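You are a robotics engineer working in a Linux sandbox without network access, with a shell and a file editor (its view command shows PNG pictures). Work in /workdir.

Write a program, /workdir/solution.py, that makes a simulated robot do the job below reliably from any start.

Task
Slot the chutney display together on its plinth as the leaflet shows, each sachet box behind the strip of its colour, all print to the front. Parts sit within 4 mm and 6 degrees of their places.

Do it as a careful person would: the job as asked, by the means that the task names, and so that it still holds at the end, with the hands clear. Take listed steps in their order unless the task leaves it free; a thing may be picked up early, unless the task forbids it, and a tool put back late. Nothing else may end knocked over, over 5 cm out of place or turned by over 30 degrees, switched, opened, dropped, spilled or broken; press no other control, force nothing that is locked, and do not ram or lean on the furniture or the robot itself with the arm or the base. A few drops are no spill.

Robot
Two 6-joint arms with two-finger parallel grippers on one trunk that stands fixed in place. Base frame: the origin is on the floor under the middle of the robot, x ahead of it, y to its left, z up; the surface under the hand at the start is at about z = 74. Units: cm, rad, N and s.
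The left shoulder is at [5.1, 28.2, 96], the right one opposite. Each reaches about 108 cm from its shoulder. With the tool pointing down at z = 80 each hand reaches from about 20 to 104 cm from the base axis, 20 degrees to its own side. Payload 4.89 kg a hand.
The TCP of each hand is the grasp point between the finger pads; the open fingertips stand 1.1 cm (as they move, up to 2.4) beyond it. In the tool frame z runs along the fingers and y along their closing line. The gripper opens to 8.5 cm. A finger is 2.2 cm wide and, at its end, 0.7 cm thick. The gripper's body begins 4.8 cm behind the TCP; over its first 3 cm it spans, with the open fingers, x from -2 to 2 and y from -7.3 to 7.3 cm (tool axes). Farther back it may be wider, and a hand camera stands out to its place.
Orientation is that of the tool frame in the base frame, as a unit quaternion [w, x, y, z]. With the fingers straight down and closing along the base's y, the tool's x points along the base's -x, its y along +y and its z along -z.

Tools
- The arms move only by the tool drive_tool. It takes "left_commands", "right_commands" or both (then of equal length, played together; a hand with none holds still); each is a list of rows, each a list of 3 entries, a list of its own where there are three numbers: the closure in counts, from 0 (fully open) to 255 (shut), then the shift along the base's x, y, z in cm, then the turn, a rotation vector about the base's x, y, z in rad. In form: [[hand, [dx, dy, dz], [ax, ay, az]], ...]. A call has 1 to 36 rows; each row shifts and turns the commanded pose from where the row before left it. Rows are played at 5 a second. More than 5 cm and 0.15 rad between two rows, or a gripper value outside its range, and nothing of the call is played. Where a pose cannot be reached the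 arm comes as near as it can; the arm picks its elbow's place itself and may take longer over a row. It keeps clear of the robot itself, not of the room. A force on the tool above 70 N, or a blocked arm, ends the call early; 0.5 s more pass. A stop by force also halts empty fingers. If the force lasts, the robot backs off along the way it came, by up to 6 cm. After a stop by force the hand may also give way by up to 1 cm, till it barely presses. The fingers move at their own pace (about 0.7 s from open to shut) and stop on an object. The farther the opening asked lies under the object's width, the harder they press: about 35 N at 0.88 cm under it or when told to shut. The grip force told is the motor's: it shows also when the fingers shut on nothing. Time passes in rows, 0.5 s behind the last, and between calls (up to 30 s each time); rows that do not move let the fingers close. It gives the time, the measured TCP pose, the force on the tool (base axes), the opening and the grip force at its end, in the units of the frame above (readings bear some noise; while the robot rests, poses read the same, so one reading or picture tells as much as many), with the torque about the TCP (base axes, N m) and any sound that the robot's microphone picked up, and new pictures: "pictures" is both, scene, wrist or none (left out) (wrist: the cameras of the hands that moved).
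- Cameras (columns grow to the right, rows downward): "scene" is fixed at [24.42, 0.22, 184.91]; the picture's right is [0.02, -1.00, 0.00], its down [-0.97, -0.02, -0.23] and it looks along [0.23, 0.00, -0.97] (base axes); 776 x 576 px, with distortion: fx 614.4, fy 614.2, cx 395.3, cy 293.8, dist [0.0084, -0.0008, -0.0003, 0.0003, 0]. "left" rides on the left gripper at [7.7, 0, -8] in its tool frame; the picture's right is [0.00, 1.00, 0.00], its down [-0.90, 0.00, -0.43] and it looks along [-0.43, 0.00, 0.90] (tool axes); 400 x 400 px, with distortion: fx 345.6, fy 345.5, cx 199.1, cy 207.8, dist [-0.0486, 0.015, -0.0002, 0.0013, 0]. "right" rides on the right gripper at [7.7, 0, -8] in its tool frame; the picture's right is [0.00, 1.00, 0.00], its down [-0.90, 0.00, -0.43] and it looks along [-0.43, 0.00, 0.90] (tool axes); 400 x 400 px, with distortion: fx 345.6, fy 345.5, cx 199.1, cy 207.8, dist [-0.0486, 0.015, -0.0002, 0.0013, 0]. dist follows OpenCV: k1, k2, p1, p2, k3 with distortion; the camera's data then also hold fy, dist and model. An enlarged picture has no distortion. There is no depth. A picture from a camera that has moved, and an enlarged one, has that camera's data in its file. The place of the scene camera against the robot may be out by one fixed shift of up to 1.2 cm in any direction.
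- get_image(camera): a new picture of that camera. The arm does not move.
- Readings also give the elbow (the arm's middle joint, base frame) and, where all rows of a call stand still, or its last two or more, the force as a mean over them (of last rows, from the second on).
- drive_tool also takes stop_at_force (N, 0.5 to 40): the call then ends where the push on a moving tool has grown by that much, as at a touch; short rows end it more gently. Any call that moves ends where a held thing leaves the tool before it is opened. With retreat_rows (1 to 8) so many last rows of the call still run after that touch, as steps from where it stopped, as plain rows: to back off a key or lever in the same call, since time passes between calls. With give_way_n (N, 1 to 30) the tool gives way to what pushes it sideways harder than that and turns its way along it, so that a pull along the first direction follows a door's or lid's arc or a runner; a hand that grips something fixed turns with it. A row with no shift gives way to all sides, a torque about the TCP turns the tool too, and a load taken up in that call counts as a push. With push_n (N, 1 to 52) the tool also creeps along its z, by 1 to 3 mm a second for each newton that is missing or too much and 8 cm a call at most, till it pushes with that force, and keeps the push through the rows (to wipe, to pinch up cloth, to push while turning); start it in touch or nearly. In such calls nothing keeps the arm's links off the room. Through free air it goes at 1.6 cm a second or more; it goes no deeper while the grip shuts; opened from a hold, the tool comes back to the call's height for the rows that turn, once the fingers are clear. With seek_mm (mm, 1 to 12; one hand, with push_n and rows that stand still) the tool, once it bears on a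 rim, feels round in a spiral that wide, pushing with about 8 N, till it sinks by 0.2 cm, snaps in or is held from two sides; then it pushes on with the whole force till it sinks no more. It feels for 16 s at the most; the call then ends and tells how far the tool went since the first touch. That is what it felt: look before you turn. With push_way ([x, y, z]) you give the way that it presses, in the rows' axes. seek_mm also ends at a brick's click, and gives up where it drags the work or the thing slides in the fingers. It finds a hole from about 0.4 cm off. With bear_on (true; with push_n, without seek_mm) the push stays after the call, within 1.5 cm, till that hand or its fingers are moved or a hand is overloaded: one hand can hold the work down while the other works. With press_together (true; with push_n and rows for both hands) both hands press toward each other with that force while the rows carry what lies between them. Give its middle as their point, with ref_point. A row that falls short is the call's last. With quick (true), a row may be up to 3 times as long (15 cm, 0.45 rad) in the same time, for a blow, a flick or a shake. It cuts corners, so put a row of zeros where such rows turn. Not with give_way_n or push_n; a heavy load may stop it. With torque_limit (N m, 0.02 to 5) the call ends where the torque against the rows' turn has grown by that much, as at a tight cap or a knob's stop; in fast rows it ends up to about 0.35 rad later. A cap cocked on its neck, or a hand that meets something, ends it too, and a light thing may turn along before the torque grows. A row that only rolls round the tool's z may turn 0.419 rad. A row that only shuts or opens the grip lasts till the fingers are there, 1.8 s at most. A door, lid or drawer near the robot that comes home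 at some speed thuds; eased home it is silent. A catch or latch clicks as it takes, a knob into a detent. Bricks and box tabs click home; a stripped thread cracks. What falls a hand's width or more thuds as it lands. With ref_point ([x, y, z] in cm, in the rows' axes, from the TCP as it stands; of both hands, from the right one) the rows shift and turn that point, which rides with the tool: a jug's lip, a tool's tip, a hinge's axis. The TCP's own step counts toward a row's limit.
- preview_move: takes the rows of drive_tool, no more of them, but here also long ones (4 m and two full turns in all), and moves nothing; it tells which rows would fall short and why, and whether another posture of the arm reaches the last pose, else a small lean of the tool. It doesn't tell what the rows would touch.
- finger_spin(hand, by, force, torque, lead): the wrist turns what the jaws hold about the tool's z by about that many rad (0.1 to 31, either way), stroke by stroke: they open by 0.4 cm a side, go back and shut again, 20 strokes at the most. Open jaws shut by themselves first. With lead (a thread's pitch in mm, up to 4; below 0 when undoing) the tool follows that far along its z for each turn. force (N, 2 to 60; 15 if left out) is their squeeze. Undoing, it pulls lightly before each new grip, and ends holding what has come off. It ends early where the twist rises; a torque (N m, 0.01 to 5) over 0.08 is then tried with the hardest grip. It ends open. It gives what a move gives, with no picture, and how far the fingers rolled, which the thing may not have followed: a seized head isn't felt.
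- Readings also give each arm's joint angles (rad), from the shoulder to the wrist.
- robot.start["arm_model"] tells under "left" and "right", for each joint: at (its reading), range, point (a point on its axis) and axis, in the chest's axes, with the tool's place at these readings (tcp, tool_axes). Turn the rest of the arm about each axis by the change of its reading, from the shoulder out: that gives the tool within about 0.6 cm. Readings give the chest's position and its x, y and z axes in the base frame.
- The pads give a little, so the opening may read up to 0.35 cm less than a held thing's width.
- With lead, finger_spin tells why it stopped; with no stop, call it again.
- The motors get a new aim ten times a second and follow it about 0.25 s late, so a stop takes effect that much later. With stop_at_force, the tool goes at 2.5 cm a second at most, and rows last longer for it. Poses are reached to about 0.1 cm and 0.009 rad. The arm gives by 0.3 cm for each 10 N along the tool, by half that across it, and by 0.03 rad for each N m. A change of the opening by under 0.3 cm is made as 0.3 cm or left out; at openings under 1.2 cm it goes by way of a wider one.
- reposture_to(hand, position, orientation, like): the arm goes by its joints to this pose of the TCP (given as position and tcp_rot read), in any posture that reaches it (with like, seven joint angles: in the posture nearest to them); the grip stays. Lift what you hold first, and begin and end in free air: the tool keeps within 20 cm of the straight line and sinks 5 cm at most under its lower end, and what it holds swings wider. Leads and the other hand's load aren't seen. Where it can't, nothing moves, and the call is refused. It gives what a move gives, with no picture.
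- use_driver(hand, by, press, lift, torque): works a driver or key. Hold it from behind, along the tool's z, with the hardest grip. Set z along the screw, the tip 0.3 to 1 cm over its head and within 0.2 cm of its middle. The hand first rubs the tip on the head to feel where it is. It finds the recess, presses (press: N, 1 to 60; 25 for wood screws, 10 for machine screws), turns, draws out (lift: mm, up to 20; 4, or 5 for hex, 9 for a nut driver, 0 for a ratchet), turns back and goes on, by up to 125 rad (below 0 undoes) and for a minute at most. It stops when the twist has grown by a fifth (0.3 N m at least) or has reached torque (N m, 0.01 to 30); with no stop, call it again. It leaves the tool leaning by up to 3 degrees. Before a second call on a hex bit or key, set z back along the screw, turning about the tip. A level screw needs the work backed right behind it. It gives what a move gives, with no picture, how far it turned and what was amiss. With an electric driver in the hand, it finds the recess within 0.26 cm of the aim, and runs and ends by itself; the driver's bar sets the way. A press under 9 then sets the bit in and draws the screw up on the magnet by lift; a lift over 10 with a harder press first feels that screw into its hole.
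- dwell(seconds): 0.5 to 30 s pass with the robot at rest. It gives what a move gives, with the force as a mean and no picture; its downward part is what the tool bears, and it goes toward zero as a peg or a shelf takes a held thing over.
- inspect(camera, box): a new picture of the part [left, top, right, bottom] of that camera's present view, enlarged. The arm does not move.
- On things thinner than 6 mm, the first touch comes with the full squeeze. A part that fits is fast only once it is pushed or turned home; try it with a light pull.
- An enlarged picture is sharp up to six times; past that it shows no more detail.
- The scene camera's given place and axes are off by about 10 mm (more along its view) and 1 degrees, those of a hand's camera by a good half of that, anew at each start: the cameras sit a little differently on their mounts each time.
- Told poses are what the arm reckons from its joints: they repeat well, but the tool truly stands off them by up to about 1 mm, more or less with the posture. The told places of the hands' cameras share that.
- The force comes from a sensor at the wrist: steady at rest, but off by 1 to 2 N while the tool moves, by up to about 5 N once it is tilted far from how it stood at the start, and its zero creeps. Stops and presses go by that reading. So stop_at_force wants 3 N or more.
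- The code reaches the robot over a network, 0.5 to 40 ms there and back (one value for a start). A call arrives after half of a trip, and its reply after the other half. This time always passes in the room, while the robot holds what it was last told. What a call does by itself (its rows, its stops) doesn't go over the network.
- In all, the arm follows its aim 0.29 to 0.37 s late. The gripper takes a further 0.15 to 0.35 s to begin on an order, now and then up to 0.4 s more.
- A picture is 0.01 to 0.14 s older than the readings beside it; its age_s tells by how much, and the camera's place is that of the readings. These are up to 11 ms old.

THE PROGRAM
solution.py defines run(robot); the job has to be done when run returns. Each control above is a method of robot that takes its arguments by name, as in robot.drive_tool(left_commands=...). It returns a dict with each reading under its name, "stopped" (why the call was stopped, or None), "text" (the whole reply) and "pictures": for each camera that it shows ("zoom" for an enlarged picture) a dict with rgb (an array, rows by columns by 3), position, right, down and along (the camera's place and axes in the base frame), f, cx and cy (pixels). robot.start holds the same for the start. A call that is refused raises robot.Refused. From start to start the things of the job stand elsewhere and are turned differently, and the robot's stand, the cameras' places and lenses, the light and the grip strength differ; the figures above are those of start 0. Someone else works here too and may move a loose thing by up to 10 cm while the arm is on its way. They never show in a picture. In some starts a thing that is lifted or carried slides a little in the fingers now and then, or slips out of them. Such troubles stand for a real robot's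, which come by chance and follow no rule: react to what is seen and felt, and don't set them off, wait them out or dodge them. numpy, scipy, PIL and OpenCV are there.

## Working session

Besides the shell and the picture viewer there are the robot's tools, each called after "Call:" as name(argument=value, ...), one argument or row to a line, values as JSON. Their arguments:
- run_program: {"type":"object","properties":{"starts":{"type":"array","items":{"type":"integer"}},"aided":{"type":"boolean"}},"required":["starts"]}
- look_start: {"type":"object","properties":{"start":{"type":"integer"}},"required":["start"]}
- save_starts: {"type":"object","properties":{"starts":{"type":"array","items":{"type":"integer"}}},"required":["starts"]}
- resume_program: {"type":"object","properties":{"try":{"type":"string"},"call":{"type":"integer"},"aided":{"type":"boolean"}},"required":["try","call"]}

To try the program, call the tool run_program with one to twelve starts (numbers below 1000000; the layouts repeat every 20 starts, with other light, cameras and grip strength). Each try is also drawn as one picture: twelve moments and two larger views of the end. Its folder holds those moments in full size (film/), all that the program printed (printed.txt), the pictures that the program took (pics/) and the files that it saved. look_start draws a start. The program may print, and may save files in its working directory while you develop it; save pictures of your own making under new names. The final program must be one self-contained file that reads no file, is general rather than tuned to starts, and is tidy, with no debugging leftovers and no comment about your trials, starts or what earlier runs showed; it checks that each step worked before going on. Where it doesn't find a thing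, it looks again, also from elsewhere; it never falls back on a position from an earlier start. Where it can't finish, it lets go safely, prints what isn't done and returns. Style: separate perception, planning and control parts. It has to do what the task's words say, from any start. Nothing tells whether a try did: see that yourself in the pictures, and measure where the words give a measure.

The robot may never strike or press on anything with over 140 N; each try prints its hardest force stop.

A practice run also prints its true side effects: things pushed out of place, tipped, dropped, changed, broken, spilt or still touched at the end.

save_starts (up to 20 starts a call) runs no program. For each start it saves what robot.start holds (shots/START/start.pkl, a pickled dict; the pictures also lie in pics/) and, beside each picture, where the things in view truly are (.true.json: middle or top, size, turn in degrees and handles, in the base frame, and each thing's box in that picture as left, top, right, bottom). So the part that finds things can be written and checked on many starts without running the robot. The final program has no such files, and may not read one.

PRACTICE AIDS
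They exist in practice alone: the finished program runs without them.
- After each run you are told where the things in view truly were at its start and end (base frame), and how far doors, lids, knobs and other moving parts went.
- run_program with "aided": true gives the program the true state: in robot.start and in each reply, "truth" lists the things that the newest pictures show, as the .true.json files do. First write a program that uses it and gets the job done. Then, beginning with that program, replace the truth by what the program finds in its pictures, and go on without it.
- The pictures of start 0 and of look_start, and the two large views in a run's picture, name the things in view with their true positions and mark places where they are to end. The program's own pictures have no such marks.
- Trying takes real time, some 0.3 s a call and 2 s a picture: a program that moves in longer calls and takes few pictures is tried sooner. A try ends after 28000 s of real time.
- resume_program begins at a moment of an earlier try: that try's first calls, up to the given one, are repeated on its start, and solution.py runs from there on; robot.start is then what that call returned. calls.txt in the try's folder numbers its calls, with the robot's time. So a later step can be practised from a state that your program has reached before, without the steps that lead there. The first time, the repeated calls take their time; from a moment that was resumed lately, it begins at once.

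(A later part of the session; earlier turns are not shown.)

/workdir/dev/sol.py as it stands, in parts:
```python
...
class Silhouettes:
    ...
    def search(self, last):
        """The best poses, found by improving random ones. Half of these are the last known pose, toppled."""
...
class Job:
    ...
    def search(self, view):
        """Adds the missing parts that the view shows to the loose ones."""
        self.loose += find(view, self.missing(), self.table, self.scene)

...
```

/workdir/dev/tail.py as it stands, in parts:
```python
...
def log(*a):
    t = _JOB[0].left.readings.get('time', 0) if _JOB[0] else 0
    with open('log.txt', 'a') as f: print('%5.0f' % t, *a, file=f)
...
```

```bash
cd /workdir && sed -n 330,560p src/30_perception.py; cat dev/tail.py
```

```text
            keep = facing_edges(shape, apply(inverse(T), view.eye), view.focal[0])[0]
            keep = np.flatnonzero(keep & shape.painted & pattern.exposed)
            keep = keep[np.linspace(0, len(keep) - 1, 60).astype(int)]
            points = apply(T, shape.points[keep])
            along = view.project(points + 0.05 * shape.tangents[keep] @ T[:3, :3].T) - view.project(points)
            bins = np.round(np.arctan2(-along[:, 0], along[:, 1]) * 8 / np.pi).astype(int) % 8
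            rays = moves[:, None] + (points @ camera[:, :3].T + camera[:, 3]).astype(np.float32)
            pixels = np.clip(rays[..., :2] / np.maximum(rays[..., 2:], 1) + 1.5, 0, view.size + 1).astype(int)
            scores = maps[bins, pixels[..., 1], pixels[..., 0]].mean(1)
            for best in np.argsort(-scores)[:3]:
                found.append((scores[best], shifted(T, (*(group[best] - middle), 0))))
    poses = []
    for score, T in sorted(found, key=lambda entry: -entry[0]):
        if score < 0.2 or len(poses) == count:
            break
        if not any(same_spot(shape, T, other, 1.2) for other in poses):
            poses.append(T)
    return poses


def same_spot(shape, first, second, margin):
    """Whether the shape fills the same room at both poses, whichever way round."""
    a, b = apply(first, shape.corners), apply(second, shape.corners)
    if shape is RIB:
        return np.linalg.norm(a - b, axis=1).max() < margin
    return np.linalg.norm(a[:, None] - b, axis=2).min(1).max() < margin


def coverage(view, body, scene):
    """The share of the body's visible painted surface near its edges that has its colour."""
    shape = body.shape
    rim, normals = np.vstack([shape.points] * 2), np.vstack([shape.first, shape.second])
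    points = rim - 0.15 * np.vstack([shape.second, shape.first])
    facing = ((apply(inverse(body.pose), view.eye) - points) * normals).sum(1) > 0
    points = apply(body.pose, points[facing & shape.paint(*points.T) & np.tile(body.exposed, 2)])
    points = points[view.sees(points, set(scene) | {body})]
    if not len(points):
        return 0.0
    return float(np.mean(sample(cv2.dilate(view.likeness(body.colour), disc(1)), view.project(points)[None]) > 0.3))


def print_share(view, body, scene):
    """The share of print on the long face that the view sees, and whether that is the face towards -y.

    None where the view shows too little of either face.
    """
    x0, x1, z0, z1 = body.shape.print_area
    eye = apply(inverse(body.pose), view.eye) - (0, 0, (z0 + z1) / 2)
    front = eye[1] < 0
    face = body.shape.prisms[0]
    x, z = np.meshgrid(np.linspace(x0, x1, 90), np.linspace(z0, z1, 14))
    y = face.lower[1] if front else face.upper[1]
    points = apply(body.pose, np.column_stack([x.ravel(), np.full(x.size, y), z.ravel()]))
    seen = view.sees(points, scene)
    if abs(eye[1]) < 0.22 * np.linalg.norm(eye) or seen.mean() < 0.4:
        return None
    colours = np.log(np.maximum(sample(view.image, view.project(points[seen])[None])[0], 0) + 10)
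    chroma = colours - colours.mean(1, keepdims=True)
    plain = np.median(chroma, axis=0)
    odd = np.linalg.norm(chroma - plain, axis=1) > 0.05 + 0.3 * np.linalg.norm(plain)
    return float(odd.mean()), front


def lies_loose(shape):
    """How far a first guess at the pose of a part that stands somewhere may be out."""
    lean = 0.002 if shape in (TREAD, BOX) else 0.04 if shape is FLAG else 0.02
    return [1.0, 1.0, 0.08, lean, 0.02 if shape is FLAG else 0.002, 0.1]


def confirmed(views, matches, body, scene):
    """Whether each view bears the fitted body out by its edges and its colour."""
    for view in views:
        share, hits = support(matches, body, view=view)
        if share < 0.6 or hits < 15 or coverage(view, body, scene) < 0.72:
            return False
    return True


def well_shown(view, body):
    """Whether most of the body is in the picture, and more of it than an edge."""
    shape = body.shape
    eye = unit(apply(inverse(body.pose), view.eye) - shape.centre)
    size = shape.upper - shape.lower
    breadth = np.abs(eye) @ (size.prod() / size) / size.max()
    return breadth > 1.2 and view.sees(apply(body.pose, shape.points[shape.painted])).mean() > 0.75


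def stored(part, T):
    """A loose body of this part's sort in its holder."""
    return Body(part.kind.shape, part.colour, Joint(T, lies_loose(part.kind.shape)), sunk=part.kind.sunk)


def held(part, tool, in_hand):
    """The part as a body between the pads, where it may slide and swing."""
    slide = (0.5, 0.015, 0.5, 0.03 if part.kind is TREADS else 0.006, 0.05, 0.005)
    shape = SQUEEZED_BOX if part.kind is BOXES else part.kind.shape
    return Body(shape, part.colour, Joint(tool), Joint(np.eye(4), slide), Joint(in_hand))


def find(view, wanted, table, scene):
    """The bodies that the view shows and that are not in the scene yet, the clearest first.

    wanted lists parts, each with how many of its sort there are at the most.
    """
    guesses = {stored(part, T): most for part, most in wanted
               for T in candidates(view, stored(part, upright(0, 0, table + part.kind.rest)), count=8 * most)}
    found, rating = [], {}
    while True:
        known = list(scene) + found
        for guess in list(guesses):
            if guess not in rating:
                matches = fit([view], [guess], known, (7, 5, 3, 2))
                share, hits = support(matches, guess)
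                good = hits > 35 and well_shown(view, guess) and confirmed([view], matches, guess, known)
                rating[guess] = share * (1 - 10 / hits) if good else 0
            alike = sum(other.shape is guess.shape and other.colour == guess.colour for other in found)
            if alike >= guesses[guess] or any(overlaps(guess, other) for other in known):
                del guesses[guess]
        best = max(guesses, key=rating.get, default=None)
        if best is None or rating[best] < 0.68:
            return found
        found.append(best)
        rating = {guess: rating[guess] for guess in guesses if np.linalg.norm(guess.centre - best.centre) > 20}


def overlaps(first, second):
    """Whether two bodies claim the same room."""
    if np.linalg.norm(first.centre - second.centre) > first.shape.radius + second.shape.radius:
        return False
    points = apply(inverse(second.pose) @ first.pose, first.shape.points)
    return np.mean(second.shape.distance(points) < 0.6) > 0.15


def face_plinth_forward(views, plinth):
    """Turns the plinth's pose round if its flag hole shows at the opposite corner."""
    holes = np.array([[apply(plinth.pose @ turn, (FLAG_HOLE[0] + dx, FLAG_HOLE[1], PLINTH_TOP - 0.1))
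                       for dx in (0, -2.2)] for turn in (np.eye(4), HALF_TURN)])
    darkening = np.zeros(2)
    for view in views:
        brightness = sample(view.hsv[..., 2], view.project(holes))
        darkening += view.sees(holes[:, 0]) * (1 - brightness[:, 0] / np.maximum(brightness[:, 1], 1))
    log("   hole", darkening)  #DEV
    if darkening[1] > darkening[0]:
        plinth.chain[0].T = plinth.pose @ HALF_TURN


def calibrate(views, mount, plinth):
    """Fits a camera's mount and the plinth to views from all round, the last of them from close by.

    Returns whether they agree.
    """
    mount.loosen([0.8, 0.8, 1.5, 0.02, 0.02, 0.02])
    plinth.chain[0].loosen([2, 2, 0.5, 0.0005, 0.0005, 0.1])
    fit(views[:-1], [plinth], reaches=(30, 24, 18, 14, 10, 8, 6, 4, 3))
    for view in views:
        view.chain[0].loosen([0.04] * 3 + [0.0008] * 3)
    matches = fit(views, [plinth], reaches=(8, 5, 3, 2, 2))
    dump("calibrate", views[-1:], matches); log("   support", ["%.2f/%d" % support(matches, plinth, view=v) for v in views], [pose6(inverse(v.chain[0].prior) @ v.chain[0].T)[:19] for v in views])  #DEV
    agreed = all(support(matches, plinth, view=view)[0] > 0.65 for view in views)
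    mount.loosen(None)
    face_plinth_forward(views, plinth)
    return agreed


def find_plinth(view, table):
    """The plinth as a camera that is not calibrated yet shows it, or None."""
    rated = []
    for T in candidates(view, Body(PLINTH, "maroon", Joint(upright(0, 0, table))), slack=9, count=4):
        guess = Body(PLINTH, "maroon", Joint(T, [2, 2, 2, 0.02, 0.02, 0.1]))
        share, hits = support(fit([view], [guess], reaches=(16, 12, 8, 5, 3, 2)), guess)
        if share > 0.7 and hits > 150:
            rated.append((share * hits, guess.pose))
    if not rated:
        return None
    T = max(rated, key=lambda entry: entry[0])[1]
    return Body(PLINTH, "maroon", Joint(upright(*T[:2, 3], table, yaw_of(T))))


def follow_display(view, display):
    """Moves the display, plinth first, to where the view shows it. Returns whether it does show it."""
    joint = display[0].chain[0]
    rated = [(0.7, False, joint.T)]
    for T in candidates(view, display[0], slack=9, count=6):
        joint.T = T if T[:3, 0] @ rated[0][2][:3, 0] > 0 else T @ HALF_TURN
        joint.loosen([2, 2, 0.05, 0.0005, 0.0005, 0.1])
        share, hits = support(fit([view], display, reaches=(16, 12, 8, 5, 3, 2), only=joint), *display)
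        rated.append((share * (hits > 150), True, joint.T))
    _, found, joint.T = max(rated, key=lambda entry: entry[0])
    return found


def refit(views, bodies, scene, reaches):
    """Measures loose bodies anew. Returns those that the views bear out; the others keep their poses."""
    for body in bodies:
        body.chain[0].loosen(lies_loose(body.shape))
    matches = fit(views, bodies, scene, reaches)
    dump("refit", views, matches); log("   support", ["%.2f/%d/%.2f" % (*support(matches, b, view=v), coverage(v, b, scene)) for b in bodies for v in views])  #DEV
    found = [body for body in bodies if confirmed(views, matches, body, scene)]
    for body in bodies:
        if body not in found:
            body.chain[0].T = body.chain[0].prior
    return found


def face_print_forward(view, body, scene):
    """Turns the body's pose round if its print is on the face towards +y. Returns whether it could tell."""
    seen = print_share(view, body, scene)
    log("   print", seen)  #DEV
    if seen is None:
        return False
    share, front = seen
    if (share > 0.04) != front and body.shape is not FLAG:
        body.chain[0].T = body.pose @ HALF_TURN
    return True


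def sits(body, place):
    """Whether the body is at the place, well within what the job allows.

    The flag goes by its foot. A squeezed box shows its height less well than the rest.
    """
    shape, T = body.shape, inverse(place) @ body.pose
    height = 0.6 if shape is SQUEEZED_BOX else 0.28
    foot = shape.points[shape.points[:, 2] < 0.01]
    middle = foot.mean(0) if shape is FLAG else shape.centre
    return (np.linalg.norm((apply(T, middle) - middle)[:2]) < 0.3
            and np.abs(apply(T, foot)[:, 2]).max() < height and np.linalg.norm(turn_of(T)) < np.radians(4))


# ---- dev only ----
import pickle, time, traceback
np.set_printoptions(precision=2, suppress=True, linewidth=200)
_LOG = []; _N = [0]; _JOB = [None]
def log(*a):
    t = _JOB[0].left.readings.get('time', 0) if _JOB[0] else 0
    with open('log.txt', 'a') as f: print('%5.0f' % t, *a, file=f)
def pose6(T):
    d = difference(np.eye(4), T); return '[%5.2f %5.2f %5.2f | %5.2f %5.2f %5.2f]' % (*d[:3], *np.degrees(d[3:]))
def show(b):
    return '%s %s yaw %.1f tilt %.1f' % (b.colour, b.centre, np.degrees(yaw_of(b.pose)), np.degrees(np.arccos(min(1, b.pose[2, 2]))))
def dump(name, views, matches):
    ims = []
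    for view in views:
        im = np.clip(view.image * min(2.0, 120 / view.image.mean()), 0, 255).astype(np.uint8)[:, :, ::-1]
        s = 1.6; im = cv2.resize(im, None, fx=s, fy=s, interpolation=cv2.INTER_CUBIC)
        for m in matches:
            if m.view is view and m.count:
                for p, o in zip(view.project(apply(m.body.pose, m.local)), m.found & (abs(m.misfit()) < 1.2)):
                    cv2.circle(im, tuple(np.round(((p + 0.5) * s - 0.5) * 4).astype(int).tolist()), 4, (255, 255, 0) if o else (255, 0, 255), -1, cv2.LINE_AA, 2)
        ims.append(im)
    _N[0] += 1; cv2.imwrite('d%03d.jpg' % _N[0], np.hstack(ims)); log('   dump', _N[0], name)
_TRUTH = {}
def truth_note(reply):
    t = reply.get('truth')
    if t:
        L = t.get('things', t) if isinstance(t, dict) else t
        for th in L:
            if isinstance(th, dict) and 'centre' in th: _TRUTH.setdefault(reply.get('time', 0), []).append(th)
        for k in sorted(_TRUTH)[:-2]: del _TRUTH[k]
    return reply
def truth_error(job, body):
    L = [t for k in _TRUTH for t in _TRUTH[k]]
    if not L: return ''
    out = []
    for b in (body, job.plinth):
        t = min(L, key=lambda t: np.linalg.norm(np.array(t['centre']) - b.centre) + np.abs(np.array(t['size']) - (b.shape.upper - b.shape.lower)).sum())
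        out.append((b.centre - t['centre'], (np.degrees(yaw_of(b.pose)) - t['yaw'] + 90) % 180 - 90, t.get('tilt')))
    R = job.plinth.pose[:3, :3].T
    return 'ERR rel %s yaw %.1f tilt %s plinth %s' % (R @ (out[0][0] - out[1][0]), out[0][1] - out[1][1], out[0][2], out[1][0])
class _Counter:
    def __init__(self, robot, n=0): self._r, self.n, self.start, self.Refused = robot, n, robot.start, robot.Refused
    def __getattr__(self, k):
        f = getattr(self._r, k)
        def call(**a):
            self.n += 1; return f(**a)
        return call
def checkpoint(job, tag):
    n = job.left.robot.n; freeze(job, 'c%04d.pkl' % n); log('   checkpoint', n, tag)
def keep(name, *things):
    freeze(things, 'm%03d.pkl' % (_N[0] + 1))
def trouble(job, part, setback):
    print('%.0f SETBACK' % job.left.readings['time'], part.name, setback)
    log('   at', [(a.name, a.pose[:3, 3], a.width) for a in (job.left, job.right)])
    checkpoint(job, 'setback')
_MISHAPS = []   # (part name, stage, height share, across share)
def mishap(job, arm, stage, path=None):
    for m in _MISHAPS:
        if arm.load and m[0] == arm.load.part.name and m[1] == stage:
            _MISHAPS.remove(m)
            if path:
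                goal = shifted(arm.aim, m[2] * (path[0] - arm.aim)[:3, 3])
                goals = [goal]
                if m[3]:
                    steps = steps_between(path[0], path[1], 1.0, 0.05); goals = [path[0], steps[int(m[3] * (len(steps) - 1))]]
                arm.move(goals, CARRY)
            arm.set_opening(arm.load.grasp.width + 0.9); arm.lost_hold = True; arm.wait(0.5)
            log('MISHAP', m, arm.pose[:3, 3]); arm.check_load()
_init = Job.__init__
def _init2(self, robot):
    _init(self, robot); _JOB[0] = self
Job.__init__ = _init2
_run = run
def run(robot):
    try: experiment(robot) if 'experiment' in globals() else _run(_Counter(robot))
    except SystemExit: pass
    except Exception: print(traceback.format_exc()[-900:])
def resumed(robot, run, n):
    job = thaw('/workdir/runs/%s/c%04d.pkl' % (run, n), _Counter(robot, n)); _JOB[0] = job
    for k, v in dict(stand=None, strays=[], homes={}, setbacks=0, tried=[]).items(): job.__dict__.setdefault(k, v)
    job.left.readings.update({k: v for k, v in robot.start.items() if k != 'text'}); return job
```

```bash
cd /workdir && cat src/35_fallen.py; cat dev/snap.py; cat dev/lg.sh dev/sm.sh build.sh; ls dev; ls runs | tail -8
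```

```text
# ---- Parts that have fallen ----

ANY_PLAY = (0.6, 0.6, 0.6, 0.06, 0.06, 0.06)


def unexplained(view, colour, scene, table):
    """For each pixel: 1 where it has the colour and no known body accounts for that, -1 where it lacks it."""
    mask = cv2.morphologyEx((view.likeness(colour) > 0.4).astype(np.uint8), cv2.MORPH_CLOSE, disc(3))
    known = np.zeros_like(mask)
    alike = [body for body in scene if body.colour == colour]
    known[rows, columns] = ~view.sees(view.cast(np.column_stack([columns, rows]), table), alike)
    return np.where(mask, 1.0 - cv2.dilate(known, disc(2)), -1.0).astype(np.float32)


class Silhouettes:
    """Rates poses of a part near a spot by how much unexplained colour they cover in some views."""

    SPAN = (56, 56, 26)  # of the room that is searched, in cells of 1 cm

    def __init__(self, views, part, scene, spot):
        self.views, self.shape = views, part.kind.shape
        self.corner = spot - np.array(self.SPAN) * (0.5, 0.5, 0)
        self.cells = self.corner + np.indices(self.SPAN).reshape(3, -1).T + 0.5
        self.visible = [view.sees(self.cells, scene) for view in views]
        self.worth = [unexplained(view, part.colour, scene, spot[2]) for view in views]
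        solid = self.shape.prisms[0]
        self.middle = (solid.lower + solid.upper) / 2
        points, areas = np.array(list(solid.patches(0.7 if self.shape is FLAG else 1.2))).transpose(1, 0, 2)
        coloured = areas[:, 1] > -1e-6 if self.shape is BOX else np.ones(len(points), bool)
        self.points, self.areas = points[coloured], areas[coloured]

    def _worth_at(self, k, points):
        pixels = np.clip(self.views[k].project(points) + 0.5, 0, self.views[k].size - 1).astype(int)
        return self.worth[k][pixels[..., 1], pixels[..., 0]]

    def likely_cells(self):
        """The cells that show the colour in the most views."""
        votes = sum(visible * self._worth_at(k, self.cells) for k, visible in enumerate(self.visible))
        return self.cells[votes >= min(votes.max(), 0.7 * len(self.views))]

    def rate(self, middles, turns):
        """Scores poses, each given by the middle of the coloured solid and a rotation."""
        back = turns.as_matrix().transpose(0, 2, 1)
        points = middles[:, None] + (self.points - self.middle) @ back
        cells = np.ravel_multi_index((points - self.corner).astype(int).T, self.SPAN, mode="clip").T
        scores = 0
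        for k, view in enumerate(self.views):
            eyes = np.einsum("nij,nj->ni", back, view.eye - middles)
            facing = eyes @ self.areas.T - ((self.points - self.middle) * self.areas).sum(1)
            worth = np.where(self.visible[k][cells], self._worth_at(k, points), -0.05)
            scores += (np.maximum(facing, 0) * worth).sum(1) / np.linalg.norm(eyes, axis=1) ** 3
        lowest = middles[:, 2] + ((self.shape.corners - self.middle) @ back)[..., 2].min(1)
        return scores - 0.01 * np.maximum(self.corner[2] - 0.7 - lowest, 0)

    def search(self, last):
        """The best poses, found by improving random ones. Half of these are the last known pose, toppled."""
        rng = np.random.default_rng(0)
        count, brood = 4000, 30
        toppled = (Rotation.from_rotvec(rng.normal(0, (0.05, 0.05, 0.2), (count // 2, 3)))
                   * Rotation.from_matrix(last[:3, :3])
                   * Rotation.from_rotvec(rng.uniform(-2, 2, (count // 2, 1)) * (1, 0, 0)))
        turns = Rotation.concatenate([toppled, Rotation.from_quat(rng.normal(size=(count // 2, 4)))])
        middles = rng.choice(self.likely_cells(), count)
        scores = self.rate(middles, turns)
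        for keep, step in zip([40] * 4 + [16] * 6 + [6] * 12, np.geomspace(2.0, 0.1, 22)):
            parents = np.repeat(np.argsort(-scores)[:keep], brood)
            noise = rng.normal(0, step, (len(parents), 6)) * (rng.random((len(parents), 6)) < 0.5)
            noise[::brood] = 0
            middles = middles[parents] + noise[:, :3]
            turns = turns[parents] * Rotation.from_rotvec(noise[:, 3:] * (0.2, 0.1, 0.1))
            scores = self.rate(middles, turns)
            best = scores.reshape(keep, brood).argmax(1) + brood * np.arange(keep)
            middles, turns, scores = middles[best], turns[best], scores[best]
        log("   silhouettes", 1000 * np.sort(scores)[::-1])  #DEV
        return [pose(middles[k], turns[k].as_rotvec()) @ pose(-self.middle) for k in np.argsort(-scores)]


def twins(shape):
    """The turns of a shape that leave the silhouette of its coloured solid about the same."""
    if shape is RIB:
        return [np.eye(4)]
    solid = shape.prisms[0]
    middle = (solid.lower + solid.upper) / 2
    count = 12 if shape is FLAG else 2
    return [pose(middle, (0, 2 * np.pi * k / count, 0)) @ flip @ pose(-middle)
            for k in range(count) for flip in (np.eye(4), HALF_TURN)]


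def print_agrees(views, body, scene):
    """From 1, where the views show print on the body's front only, to -1, where they show it on its back."""
    if body.shape.print_area is None or body.shape is FLAG:
        return 0
    seen = [print_share(view, body, scene) for view in views]
    votes = [1 if (share > 0.04) == front else -1 for share, front in filter(None, seen)]
    return np.mean(votes) if votes else 0


def levelled(body, levels):
    """The body laid flat on the face that is nearly at the bottom, and on the nearest of these levels if one is near."""
    T, shape = body.pose, body.shape
    axis = np.abs(T[2, :3]).argmax()
    middle = body.centre
    T = pose(middle, np.cross(T[:3, axis] * np.sign(T[2, axis]), UP)) @ pose(-middle) @ T
    drop = min(np.array(levels) - apply(T, shape.corners)[:, 2].min(), key=abs)
    play = np.r_[ANY_PLAY[:3], np.where(np.arange(3) == axis, ANY_PLAY[3:], 0.002)]
    if abs(drop) < 0.35:
        T, play[axis] = raised(T, drop), 0.01
    return Body(shape, body.colour, Joint(T, play))


def locate(views, part, last, scene, spot):
    """The body of a part that lies any way up near a spot on the table, or None. last is its last known pose."""
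    shape = part.kind.shape
    poses = []
    for T in Silhouettes(views, part, scene, spot).search(last):
        if len(poses) < 2 and not any(same_spot(shape, T, other, 1.5) for other in poses):
            poses.append(T)

    def evidence(guess, reaches):
        matches = fit(views, [guess], scene, reaches)
        return sum(2 * match.hits - match.count for match in matches), support(matches, guess)[0]

    guesses = [Body(shape, part.colour, Joint(T @ twin, ANY_PLAY)) for T in poses for twin in twins(shape)]
    guesses = sorted(guesses, key=lambda guess: evidence(guess, (12, 8)), reverse=True)[:6]
    rated = []
    for free in guesses:
        free.chain[0].loosen(ANY_PLAY)
        for level in (False, True):
            guess = levelled(free, spot[2] + np.array([0, TREADS.rest, STAND_TOP, PLINTH_TOP])) if level else free
            weight, share = evidence(guess, (7, 5, 3, 2))
            cover = np.median([coverage(view, guess, scene) for view in views])
            turned = np.linalg.norm(difference(last, guess.pose)[3:])
            log("      guess %.2f/%d cover %.2f print %.1f turned %.1f" % (share, weight, cover, print_agrees(views, guess, scene), turned), guess.centre, level)  #DEV
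            if share > 0.65 and weight > 50 and cover > 0.7:
                likelihood = 1 + 0.2 * print_agrees(views, guess, scene) + 0.25 * level - 0.08 * turned
                rated.append((weight * likelihood, guess))
    if not rated:
        return None
    return max(rated, key=lambda entry: entry[0])[1]


def patches_of(view, colour, scene, table):
    """The spots on the table where the view shows a patch of the colour that no known body accounts for."""
    mask = (unexplained(view, colour, scene, table) > 0.5).astype(np.uint8)
    _, _, stats, middles = cv2.connectedComponentsWithStats(cv2.morphologyEx(mask, cv2.MORPH_OPEN, disc(2)))
    spots = view.cast(middles[1:], table)
    areas = stats[1:, cv2.CC_STAT_AREA] * (np.linalg.norm(spots - view.eye, axis=1) / view.focal[0]) ** 2
    return list(spots[areas > 8])


def find_stand(views, slot, table, scene):
    """The stand, from the pose of a board in any one of its slots; None where the views do not show it."""
    guesses = [Body(STAND, "wood", Joint(upright(*slot[:2, 3], table, yaw_of(slot)) @ pose((0, y, 0)),
                                         (0.5, 0.5, 0.01, 0.001, 0.001, 0.03))) for y in STAND_SLOTS]
    top = np.array([point for point, area in STAND.prisms[0].patches(1.0) if area[2] > 0])
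    shares = np.zeros(len(guesses))
    for (k, guess), view in itertools.product(enumerate(guesses), views):
        points = apply(guess.pose, top)
        wood = sample(view.likeness("wood"), view.project(points)[None])[0]
        shares[k] += np.mean(view.sees(points, scene) * (wood - 0.2)) / len(views)
    log("   stand", shares)  #DEV
    stand = guesses[shares.argmax()]
    fit(views, [stand], scene, (8, 5, 3, 2))
    return stand if shares.max() > 0.05 else None

# ---- dev only: snapshots ----
import pickle, io, os
def _named():
    g = globals(); d = {k: v for k, v in g.items() if isinstance(v, (Shape, Kind)) or (isinstance(v, type) and k in ('Job', 'Arm', 'Load', 'Body', 'Joint', 'Grasp', 'Stray'))}
    d.update({'part:' + p.name: p for p in PARTS}); return d
_view_init = View.__init__
def _view_init2(self, picture, mount, screens=(), tint=None):
    _view_init(self, picture, mount, screens, tint); self._picture = picture
View.__init__ = _view_init2
def freeze(obj, path):
    names = {id(v): k for k, v in _named().items()}
    class P(pickle.Pickler):
        def persistent_id(self, o):
            if id(o) in names: return ('name', names[id(o)])
            if isinstance(o, Shape): return ('grip', round(2 * o.prisms[0].lower[1], 1))
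            if hasattr(o, 'drive_tool') and not isinstance(o, type): return ('robot',)
            if isinstance(o, View):
                p = {k: v for k, v in o._picture.items() if k != 'rgb'}
                return ('view', p, cv2.imencode('.png', np.ascontiguousarray(o._picture['rgb']))[1].tobytes(), o.chain, o.screens, o.tint)
            if isinstance(o, dict) and 'pictures' in o: return ('readings', {k: v for k, v in o.items() if k not in ('pictures', 'truth')})
    with open(path, 'wb') as f: P(f, 4).dump(obj)
def thaw(path, robot=None):
    names = _named(); shared = {}
    class U(pickle.Unpickler):
        def persistent_load(self, p):
            if p[0] == 'name': return names[p[1]]
            if p[0] == 'grip': return gripper_shape(p[1])
            if p[0] == 'robot': return robot
            if p[0] == 'readings': shared.update(p[1]); shared['pictures'] = {}; return shared
            v = View(dict(p[1], rgb=cv2.imdecode(np.frombuffer(p[2], np.uint8), 1)), p[3][1], p[4], p[5]); v.chain = p[3]; return v
    return U(open(path, 'rb')).load()
#!/bin/bash
# lg.sh run [from_time] [to_time]: compact log
grep -v "dump\|   tilt\|search\|checkpoint" /workdir/runs/$1/log.txt | awk -v a=${2:-0} -v b=${3:-99999} '$1>=a && $1<=b' | sed "s/['\"]//g; s/  */ /g" | cut -c1-${W:-200}
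#!/bin/bash
# sm.sh run: only the notable lines
for r in "$@"; do for d in /workdir/runs/$r*; do echo "== $(basename $d): placed $(grep -c PLACED $d/log.txt), end $(tail -1 $d/log.txt | cut -c1-5)"; grep "stopped\|SETB\|hypoth\|NOTE" $d/log.txt | sed "s/['\"]//g; s/  */ /g; s/stopped in row//; s/the force on the tool//" | cut -c1-${W:-130} | head -${N:-14}; done; done
#!/bin/bash
# build.sh dev  -> solution.py with logging;  build.sh final -> clean solution.py;  always dev/sol.py (clean)
cd /workdir; cat src/[0-9]*.py | grep -v '#DEV$' > dev/sol.py
if [ "$1" = dev ]; then cat src/[0-9]*.py dev/snap.py dev/tail.py $2 > solution.py; fi
if [ "$1" = final ]; then cp dev/sol.py solution.py; fi
python3 -m py_compile dev/sol.py solution.py
__pycache__
cal1.py
cal2.py
data.py
ed.py
exp_a.py
exp_drop.py
exp_flag.py
explore_base.py
geo1.py
geo2.py
geo3.py
lg.sh
mont.py
mounts.pkl
rect.py
sm.sh
snap.py
sol.py
t1.py
t2.py
tail.py
tb.py
tcal.py
tf.py
tf1.py
tf2.py
tf3.py
tf4.py
tr.py
ts.py
ts2.py
util.py
027_start3
027_start7
027_start9
028_start17
029_start16
029_start17
029_start18
029_start19
```

```bash
cd /workdir && cat dev/ed.py; cat dev/exp_drop.py; cat dev/tf.py; for s in 16 17 18 19; do echo == $s; grep -n "put down\|slide\|SETBACK" runs/029_start$s/log.txt | cut -c1-150 | head -12; done
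```

```text
def sub(path, old, new, cnt=1):
    path = '/workdir/src/' + {'g':'10_geometry.py','k':'20_kit.py','p':'30_perception.py','l':'40_planning.py','c':'50_control.py','j':'60_job.py'}.get(path, path)
    s = open(path).read()
    assert s.count(old) >= 1, (path, old)
    open(path, 'w').write(s.replace(old, new) if cnt == 0 else s.replace(old, new, cnt))
def experiment(robot):
    job = Job(_Counter(robot)); job.set_up(); job.survey()
    rng = np.random.default_rng(int(abs(job.plinth.pose[0, 3]) * 1000))
    P = {p.name: p for p in PARTS}
    mode = rng.integers(3)
    if mode == 0: names = ['left rib', 'purple strip']
    else:
        for p in PARTS[:3]: job.persist(p)
        names = ['orange strip', 'header'] if mode == 1 else ['header', 'purple strip']
    for name in names + ['lowest tread', ['orange box', 'green box'][rng.integers(2)], 'flag']:
        part = P[name]
        try:
            body, arm = job.choose(part); job.pick(arm, part, body)
            h = rng.uniform(1, 20); side = rng.uniform(-0.4, 0.4, 2)
            arm.move([shifted(arm.aim, (*side, h))], CARRY); arm.check_load()
            last = arm.load.body.pose
            arm.set_opening(part.kind.width + 0.9); arm.load = None; arm.wait(1)
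            arm.set_opening(FULLY_OPEN)
            views = []; target = np.r_[apply(last, part.kind.shape.centre)[:2], job.table + 3]
            for heading, slant in ((0, 30), (75, 30), (-75, 30), (0, -10)):
                try:
                    job.travel(arm, [viewpoint(target, np.radians(heading + t), np.radians(slant), 42, job.floor) for t in (0, 20, -20)])
                    views.append(job.look(arm))
                except OutOfReach: log('unreachable', heading, slant)
            truth = [t for k in _TRUTH for t in _TRUTH[k]]
            freeze((part, last, views, job.scene, truth), 'f_%s.pkl' % name.replace(' ', '_'))
            key = {'left rib': 'rib', 'lowest tread': 'tread', 'orange box': 'mango', 'green box': 'mint'}.get(name, name.split()[0] + (' front' if 'strip' in name else ''))
            c = [t for t in truth if key in t['name'] and 'rest' not in t['name'] and 'foot' not in t['name']]
            t = min(c, key=lambda t: np.linalg.norm(np.array(t['centre'][:2]) - target[:2]) - t['tilt']) if c else None
            print(name, 'h %.0f' % (h + 3), t and (np.array(t['centre']) - (*target[:2], 74), t['tilt'], t['foot_top_z']))
        except Setback as s:
            print(name, 'SETBACK', s); job.recover(part)
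import sys; sys.path.insert(0,'/workdir/dev')
src=''.join(open(f).read() for f in sorted(__import__('glob').glob('/workdir/src/[0-9]*.py')))
exec(src); exec(open('/workdir/dev/snap.py').read())
import glob, time
np.set_printoptions(precision=2,suppress=True,linewidth=170)
V='-v' in sys.argv
def log(*a):
    if V: print(*a)
def dump(*a): pass
def pose6(T):
    d = difference(np.eye(4), T); return '[%5.2f %5.2f %5.2f | %5.2f %5.2f %5.2f]' % (*d[:3], *np.degrees(d[3:]))
def overlay(view,bodies,scene):
    im=np.clip(view.image*min(2.0,120/view.image.mean()),0,255).astype(np.uint8)[:,:,::-1].copy()
    for b in bodies:
        m=Matches(view,b,scene+[b],2)
        if m.count:
            for p,o in zip(view.project(apply(b.pose,m.local)),m.found&(abs(m.misfit())<1.2)):
                cv2.circle(im,tuple(np.round(p*4).astype(int).tolist()),4,(255,255,0) if o else (255,0,255),-1,cv2.LINE_AA,2)
    return im
KEY={'left rib': 'rib', 'lowest tread': 'tread', 'orange box': 'mango', 'green box': 'mint','header':'header','flag':'star flag','orange strip':'orange front','purple strip':'purple front','green strip':'green front'}
== 16
295:  432    slide [ 0.04 -0.00  0.53 | -0.35  6.80 -0.65]
298:  439 put down 0 0.26 [1.5 1.6 8.6]
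487:  681 SETBACK header it was no longer where it had been seen
500:  696 SETBACK header it was no longer where it had been seen
513:  712 SETBACK header it was no longer where it had been seen
526:  728 SETBACK header it was no longer where it had been seen
539:  746 SETBACK header it was no longer where it had been seen
708:  919 SETBACK orange box it lies where it cannot be gripped
749:  952 SETBACK orange box it lies where it cannot be gripped
790:  984 SETBACK orange box it lies where it cannot be gripped
831: 1017 SETBACK orange box it lies where it cannot be gripped
872: 1050 SETBACK orange box it lies where it cannot be gripped
== 17
299:  454    slide [-0.15  0.02  1.14 | -0.32 -2.47 -0.17]
302:  460 put down 0 0.04 [0.5 1.3 0.7]
492:  707 SETBACK header it was no longer where it had been seen
505:  723 SETBACK header it was no longer where it had been seen
518:  738 SETBACK header it was no longer where it had been seen
531:  754 SETBACK header it was no longer where it had been seen
544:  772 SETBACK header it was no longer where it had been seen
557:  790 SETBACK header it was no longer where it had been seen
== 18
295:  450    slide [ 0.01  0.01  1.07 |  0.15 -1.91 -0.25]
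298:  456 put down 0 0.10 [ 0.4 -0.1  1.5]
486:  703 SETBACK header it was no longer where it had been seen
499:  718 SETBACK header it was no longer where it had been seen
512:  734 SETBACK header it was no longer where it had been seen
525:  750 SETBACK header it was no longer where it had been seen
538:  768 SETBACK header it was no longer where it had been seen
551:  786 SETBACK header it was no longer where it had been seen
== 19
294:  448    slide [ 0.11  0.07  0.11 |  0.57  1.99  0.38]
297:  455 put down 0 0.11 [-0.1 -0.8  3.3]
```

```bash
cd /workdir && grep -h "review" runs/029_start16/log.txt runs/029_start19/log.txt | cut -c1-120 | head -64
```

```text
  882    dump 90 review
  882    review left rib 0.81/86 [ 0.01 -0.01  0.09 | -0.33 -0.20 -0.05] True
  882    review middle rib 0.81/44 [ 0.17  0.00  0.08 | -0.17 -0.81  0.15] True
  882    review right rib 0.80/78 [ 0.03  0.03  0.07 |  0.17 -0.11 -0.08] True
  882    review lowest tread 0.89/39 [-0.02 -0.03  0.02 |  0.77 -0.03 -0.19] True
  882    review middle tread 0.82/41 [-0.02 -0.06  0.11 |  0.81 -0.23 -0.19] True
  882    review top tread 0.63/32 [ 0.07  0.11  0.09 |  0.48  0.01  1.48] True
  882    review orange strip 0.98/197 [ 0.02 -0.04 -0.03 |  0.12 -0.12  0.00] True
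  882    review green strip 0.68/138 [-0.02  0.04 -0.05 |  0.49 -0.06 -0.07] True
  882    review purple strip 0.90/132 [ 0.03 -0.00  0.00 |  0.10 -0.04 -0.10] True
  882    review orange box 0.91/211 [ 0.04  0.39  0.03 |  5.21  0.01 -0.02] False
  882    review green box 0.88/247 [-0.01  0.01 -0.04 |  0.38  0.01 -0.01] True
  882    review purple box 0.95/205 [-0.09 -0.03 -0.05 | -0.38 -0.02 -0.05] True
  882    review header 0.97/194 [ 0.05  0.07  0.02 |  0.14 -0.01 -0.02] True
  882    review flag 0.85/152 [-0.19  0.16 -0.05 |  1.93  0.87  0.31] True
  865    dump 85 review
  865    review left rib 0.75/82 [ 0.02 -0.05  0.10 | -0.51 -0.27 -0.09] True
  865    review middle rib 0.64/35 [ 0.01  0.20  0.04 |  1.07  0.04 -0.08] True
  865    review right rib 0.82/80 [-0.00 -0.00  0.08 |  0.31 -0.19 -0.02] True
  865    review lowest tread 0.84/42 [ 0.02 -0.05  0.02 |  0.12 -0.14 -0.32] True
  865    review middle tread 0.92/47 [-0.06 -0.05  0.04 |  1.12  0.19 -0.24] True
  865    review top tread 0.71/35 [-0.06 -0.13  0.06 |  0.99  0.25 -0.00] True
  865    review orange strip 0.98/211 [-0.01 -0.01 -0.03 |  0.07  0.09 -0.27] True
  865    review green strip 0.66/133 [-0.03  0.04 -0.06 |  0.53  0.12 -0.14] True
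  865    review purple strip 0.95/141 [ 0.01  0.01  0.02 |  0.20 -0.02 -0.13] True
  865    review orange box 0.93/214 [-0.07  0.47  0.01 |  5.39  0.07  0.31] False
  865    review green box 0.92/259 [-0.01  0.04 -0.04 |  0.36  0.08  0.15] True
  865    review purple box 0.95/208 [-0.20  0.01 -0.06 | -0.63  0.02  0.20] True
  865    review header 0.97/193 [ 0.01  0.07  0.02 |  0.06  0.07 -0.03] True
  865    review flag 0.81/147 [-0.19  0.15 -0.01 |  0.64  0.44  0.02] True
  899    dump 88 review
  899    review left rib 0.72/80 [ 0.11 -0.11  0.17 | -0.93 -0.86 -0.21] False
  899    review middle rib 0.73/40 [ 0.12  0.06  0.14 |  0.15 -0.96  0.14] False
  899    review right rib 0.83/82 [-0.01  0.01  0.08 |  0.39 -0.30 -0.05] True
  899    review lowest tread 0.84/43 [ 0.00 -0.04 -0.02 | -0.03  0.22 -0.20] True
  899    review middle tread 0.86/44 [-0.06 -0.06  0.03 |  1.15  0.14 -0.27] True
  899    review top tread 0.79/37 [-0.06 -0.18  0.09 |  1.85  0.11 -0.14] True
  899    review orange strip 0.97/206 [-0.01 -0.03 -0.03 |  0.04  0.17 -0.24] True
  899    review green strip 0.76/134 [-0.04  0.03 -0.07 |  0.44  0.10 -0.13] True
  899    review purple strip 0.95/140 [ 0.01  0.01  0.01 |  0.13 -0.06 -0.12] True
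  899    review green box 0.95/267 [-0.01  0.04 -0.03 |  0.40  0.08  0.18] True
  899    review purple box 0.96/212 [-0.21  0.01 -0.05 | -0.69 -0.03  0.19] True
  899    review header 0.97/193 [-0.00  0.08  0.02 |  0.04  0.09 -0.02] True
  899    review flag 0.81/145 [-0.13  0.07  0.03 |  0.51  0.32  0.14] True
  899    review orange box 0.92/208 [-0.10  0.47  0.00 |  5.29  0.18  0.37] False
```

```bash
cd /workdir && cat > /tmp/sl.py <<'E'
import glob,re,numpy as np
rows=[]
for f in sorted(glob.glob('runs/0[12]*/log.txt')):
    L=open(f).read().split('\n'); fresh=False; last=None
    for l in L:
        if ' gripped ' in l: fresh=True
        m=re.search(r'slip \[(.*?)\]',l)
        if m: last=[float(x) for x in m.group(1).replace('|','').split()]
        m=re.search(r'line up (.*?) \[',l)
        if m and fresh and last:
            rows.append((f.split('/')[1],m.group(1),last)); fresh=False
A=np.array([r[2] for r in rows]); print(len(A))
big=[r for r in rows if abs(r[2][0])>0.35 or abs(r[2][2])>0.35 or abs(r[2][4])>2]
print(len(big))
for r in big: print(r[0],r[1],r[2][0],r[2][2],r[2][4])
E
python3 /tmp/sl.py | head -70; sed -n 285,300p runs/029_start17/log.txt | cut -c1-200
```

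```text
437
26
013_start0 top tread 0.3 -0.31 -2.22
014_start0 green strip 0.04 0.03 7.97
017_start2 green strip 0.14 0.42 0.0
017_start2 purple strip 0.28 0.4 0.1
018_start2 right rib 0.27 0.57 -4.33
018_start2 lowest tread 0.36 0.01 -5.49
018_start2 middle tread 0.16 0.08 -4.02
018_start2 green box -0.05 0.36 1.22
019_start2 left rib 0.19 0.52 -1.94
019_start2 green strip 0.03 0.63 0.08
020_start3 green box 0.04 0.52 0.3
020_start5 left rib 0.25 0.64 -2.08
021_start5 left rib 0.07 2.03 -0.02
021_start5 middle rib 0.26 0.66 -3.53
022_start1 right rib 0.02 2.9 -0.2
022_start2 top tread 0.28 0.43 -6.85
022_start7 lowest tread 0.39 0.07 -10.88
022_start7 middle tread 0.31 0.18 -6.74
022_start7 purple strip 0.08 0.39 -0.04
022_start8 lowest tread 0.11 -0.03 -3.63
022_start8 header 0.04 0.51 -1.07
023_start8 flag 0.04 0.48 -0.35
025_start11 top tread 0.22 0.53 -7.41
025_start13 middle tread 0.16 0.12 -3.43
025_start13 green box 0.08 0.53 -0.35
029_start16 header 0.03 -0.33 -3.15
  434    dump 38 refit
  434    support ['0.99/129/1.00', '0.97/63/1.00']
  434 inspect red [58.79 27.69 80.97] yaw 90.1 tilt 0.4 True 2 2
  434    print (0.2896825396825397, np.False_)
  441    tilt [ 0.    0.11 -0.11] True
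  441    dump 39 refit
  441    support ['0.99/128/1.00', '1.00/61/0.99', '0.97/63/1.00', '0.88/30/0.93']
  441 grasp red [58.77 27.65 80.96] yaw -90.0 tilt 0.1 opening 2.7 width 0.5 [0.  0.  9.7] True 1 [-89.98   0.03  -0.08]
  442    tilt [0.   0.11 0.16] True
  446    tilt [0.   0.11 0.16] True
  447 gripped 0.48 38.3 [-0.5  1.   1.1]
  450    tilt [-0.16  0.11  0.16] True
  450 lifted True [ 0.5 -0.4 -0.3] 0.48
  454    tilt [ 0.08  0.18 -0.08] True
  454    slide [-0.15  0.02  1.14 | -0.32 -2.47 -0.17]
  455    tilt [-0.08  0.13 -0.01] True
```

```bash
cd /workdir && W=170 dev/lg.sh 029_start16 883 925 | head -40; grep -h "PLACED orange box" runs/02[2-9]*/log.txt | cut -c1-100 | tail -12
```

```text
 904 silhouettes [85.68 82.26 72.46 71.71 69.53 67.78]
 904 guess 0.56/48 cover 0.99 print 1.0 turned 3.1 [56.06 -5.87 83.4 ] False
 904 guess 0.40/-96 cover 0.41 print 1.0 turned 3.1 [56.89 -5.9 83.73] True
 904 guess 0.56/48 cover 0.99 print -1.0 turned 0.6 [56.06 -5.87 83.4 ] False
 904 guess 0.40/-96 cover 0.41 print -1.0 turned 0.0 [56.89 -5.9 83.73] True
 904 guess 0.61/90 cover 0.00 print 0.0 turned 2.5 [56.06 -5.84 83.41] False
 904 guess 0.52/17 cover 0.00 print 0.3 turned 3.1 [56.89 -5.88 83.75] True
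 904 guess 0.61/90 cover 0.00 print 0.0 turned 3.1 [56.06 -5.84 83.41] False
 904 guess 0.52/17 cover 0.00 print -0.3 turned 3.1 [56.89 -5.88 83.75] True
 904 guess 0.56/48 cover 0.99 print 0.3 turned 3.1 [54.7 -5.64 83.52] False
 904 guess 0.95/556 cover 1.00 print -0.2 turned 3.1 [53.99 -5.66 83.65] True
 904 guess 0.56/48 cover 0.99 print -0.3 turned 0.2 [54.7 -5.64 83.52] False
 904 guess 0.95/556 cover 1.00 print 0.2 turned 0.1 [53.99 -5.66 83.65] True
 904 LOCATED orange box orange [53.99 -5.66 83.65] yaw -93.0 tilt 0.3 ERR rel [-0.09 0.14 0.03] yaw -0.2 tilt 0 plinth [-0.05 -0.15 -0.08]
 910 support [0.97/72, 0.00/0, 0.93/170, 0.00/0] slip [-0.06 0.05 -0.08 | 0.13 0.25 -0.03] plinth [-0.01 0.03 -0.03 | 0.00 0.00 -0.08] view [ 0.00 0.01 -0.02 | 
 910 display 0.94 cover 0.00 ERR rel [-0.19 0.15 -0.13] yaw -0.0 tilt 0 plinth [-0.02 -0.14 -0.11] print (0.22857142857142856, np.True_)
 910 NOTE not borne out
 912 support [0.96/117, 0.00/0, 0.91/176, 0.00/0] slip [-0.11 -0.01 -0.16 | -0.71 0.19 -0.12] plinth [ 0.01 0.04 -0.02 | 0.00 0.00 -0.09] view [ 0.01 0.01 -0.01 | 
 912 display 0.92 cover 0.00 ERR rel [-0.14 0.14 -0.21] yaw -0.1 tilt 0 plinth [-0.01 -0.16 -0.1 ] print (0.27380952380952384, np.True_)
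 912 NOTE not borne out
 914 support [0.99/127, 0.00/0, 0.89/168, 0.00/0] slip [-0.21 0.08 -0.23 | -0.31 0.26 -0.14] plinth [ 0.03 0.02 -0.04 | 0.00 0.00 -0.03] view [ 0.01 0.02 -0.01 | 
 914 display 0.91 cover 0.00 ERR rel [-0.23 0.2 -0.28] yaw -0.1 tilt 0 plinth [-0.03 -0.18 -0.12] print (0.20396825396825397, np.True_)
 914 NOTE not borne out
 914 PLACED orange box False [-0.02 -0.00 0.00 | 0.00 0.00 0.00]
 919 SETBACK orange box it lies where it cannot be gripped
 919 at [(left, array([ 41.99, 46.04, 113.86]), 8.53), (right, array([ 42.03, -46.07, 113.87]), 8.53)]
  709 PLACED orange box [-0.01 -0.09  0.03 | -1.06 -0.09  0.20]
  578 PLACED orange box True [ 0.02 -0.09  0.00 | -0.57  0.02 -0.15]
  914 PLACED orange box False [-0.02 -0.00  0.00 |  0.00  0.00  0.00]
  948 PLACED orange box False [-0.02 -0.01  0.00 |  0.00  0.00  0.00]
  981 PLACED orange box False [-0.02 -0.00  0.00 |  0.00  0.00  0.00]
 1014 PLACED orange box False [-0.02 -0.00  0.00 |  0.00  0.00  0.00]
 1046 PLACED orange box False [-0.02 -0.00  0.00 |  0.00  0.00  0.00]
 1079 PLACED orange box False [-0.02 -0.01  0.00 |  0.00  0.00  0.00]
  601 PLACED orange box True [-0.05 -0.06  0.02 |  0.46 -0.27 -0.18]
  598 PLACED orange box True [ 0.08 -0.01  0.01 | -0.62 -0.02  0.28]
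  597 PLACED orange box True [-0.07 -0.03  0.04 | -0.24 -0.01  0.30]
  894 PLACED orange box True [-0.10  0.03 -0.10 | -0.55  0.16  0.40]
```

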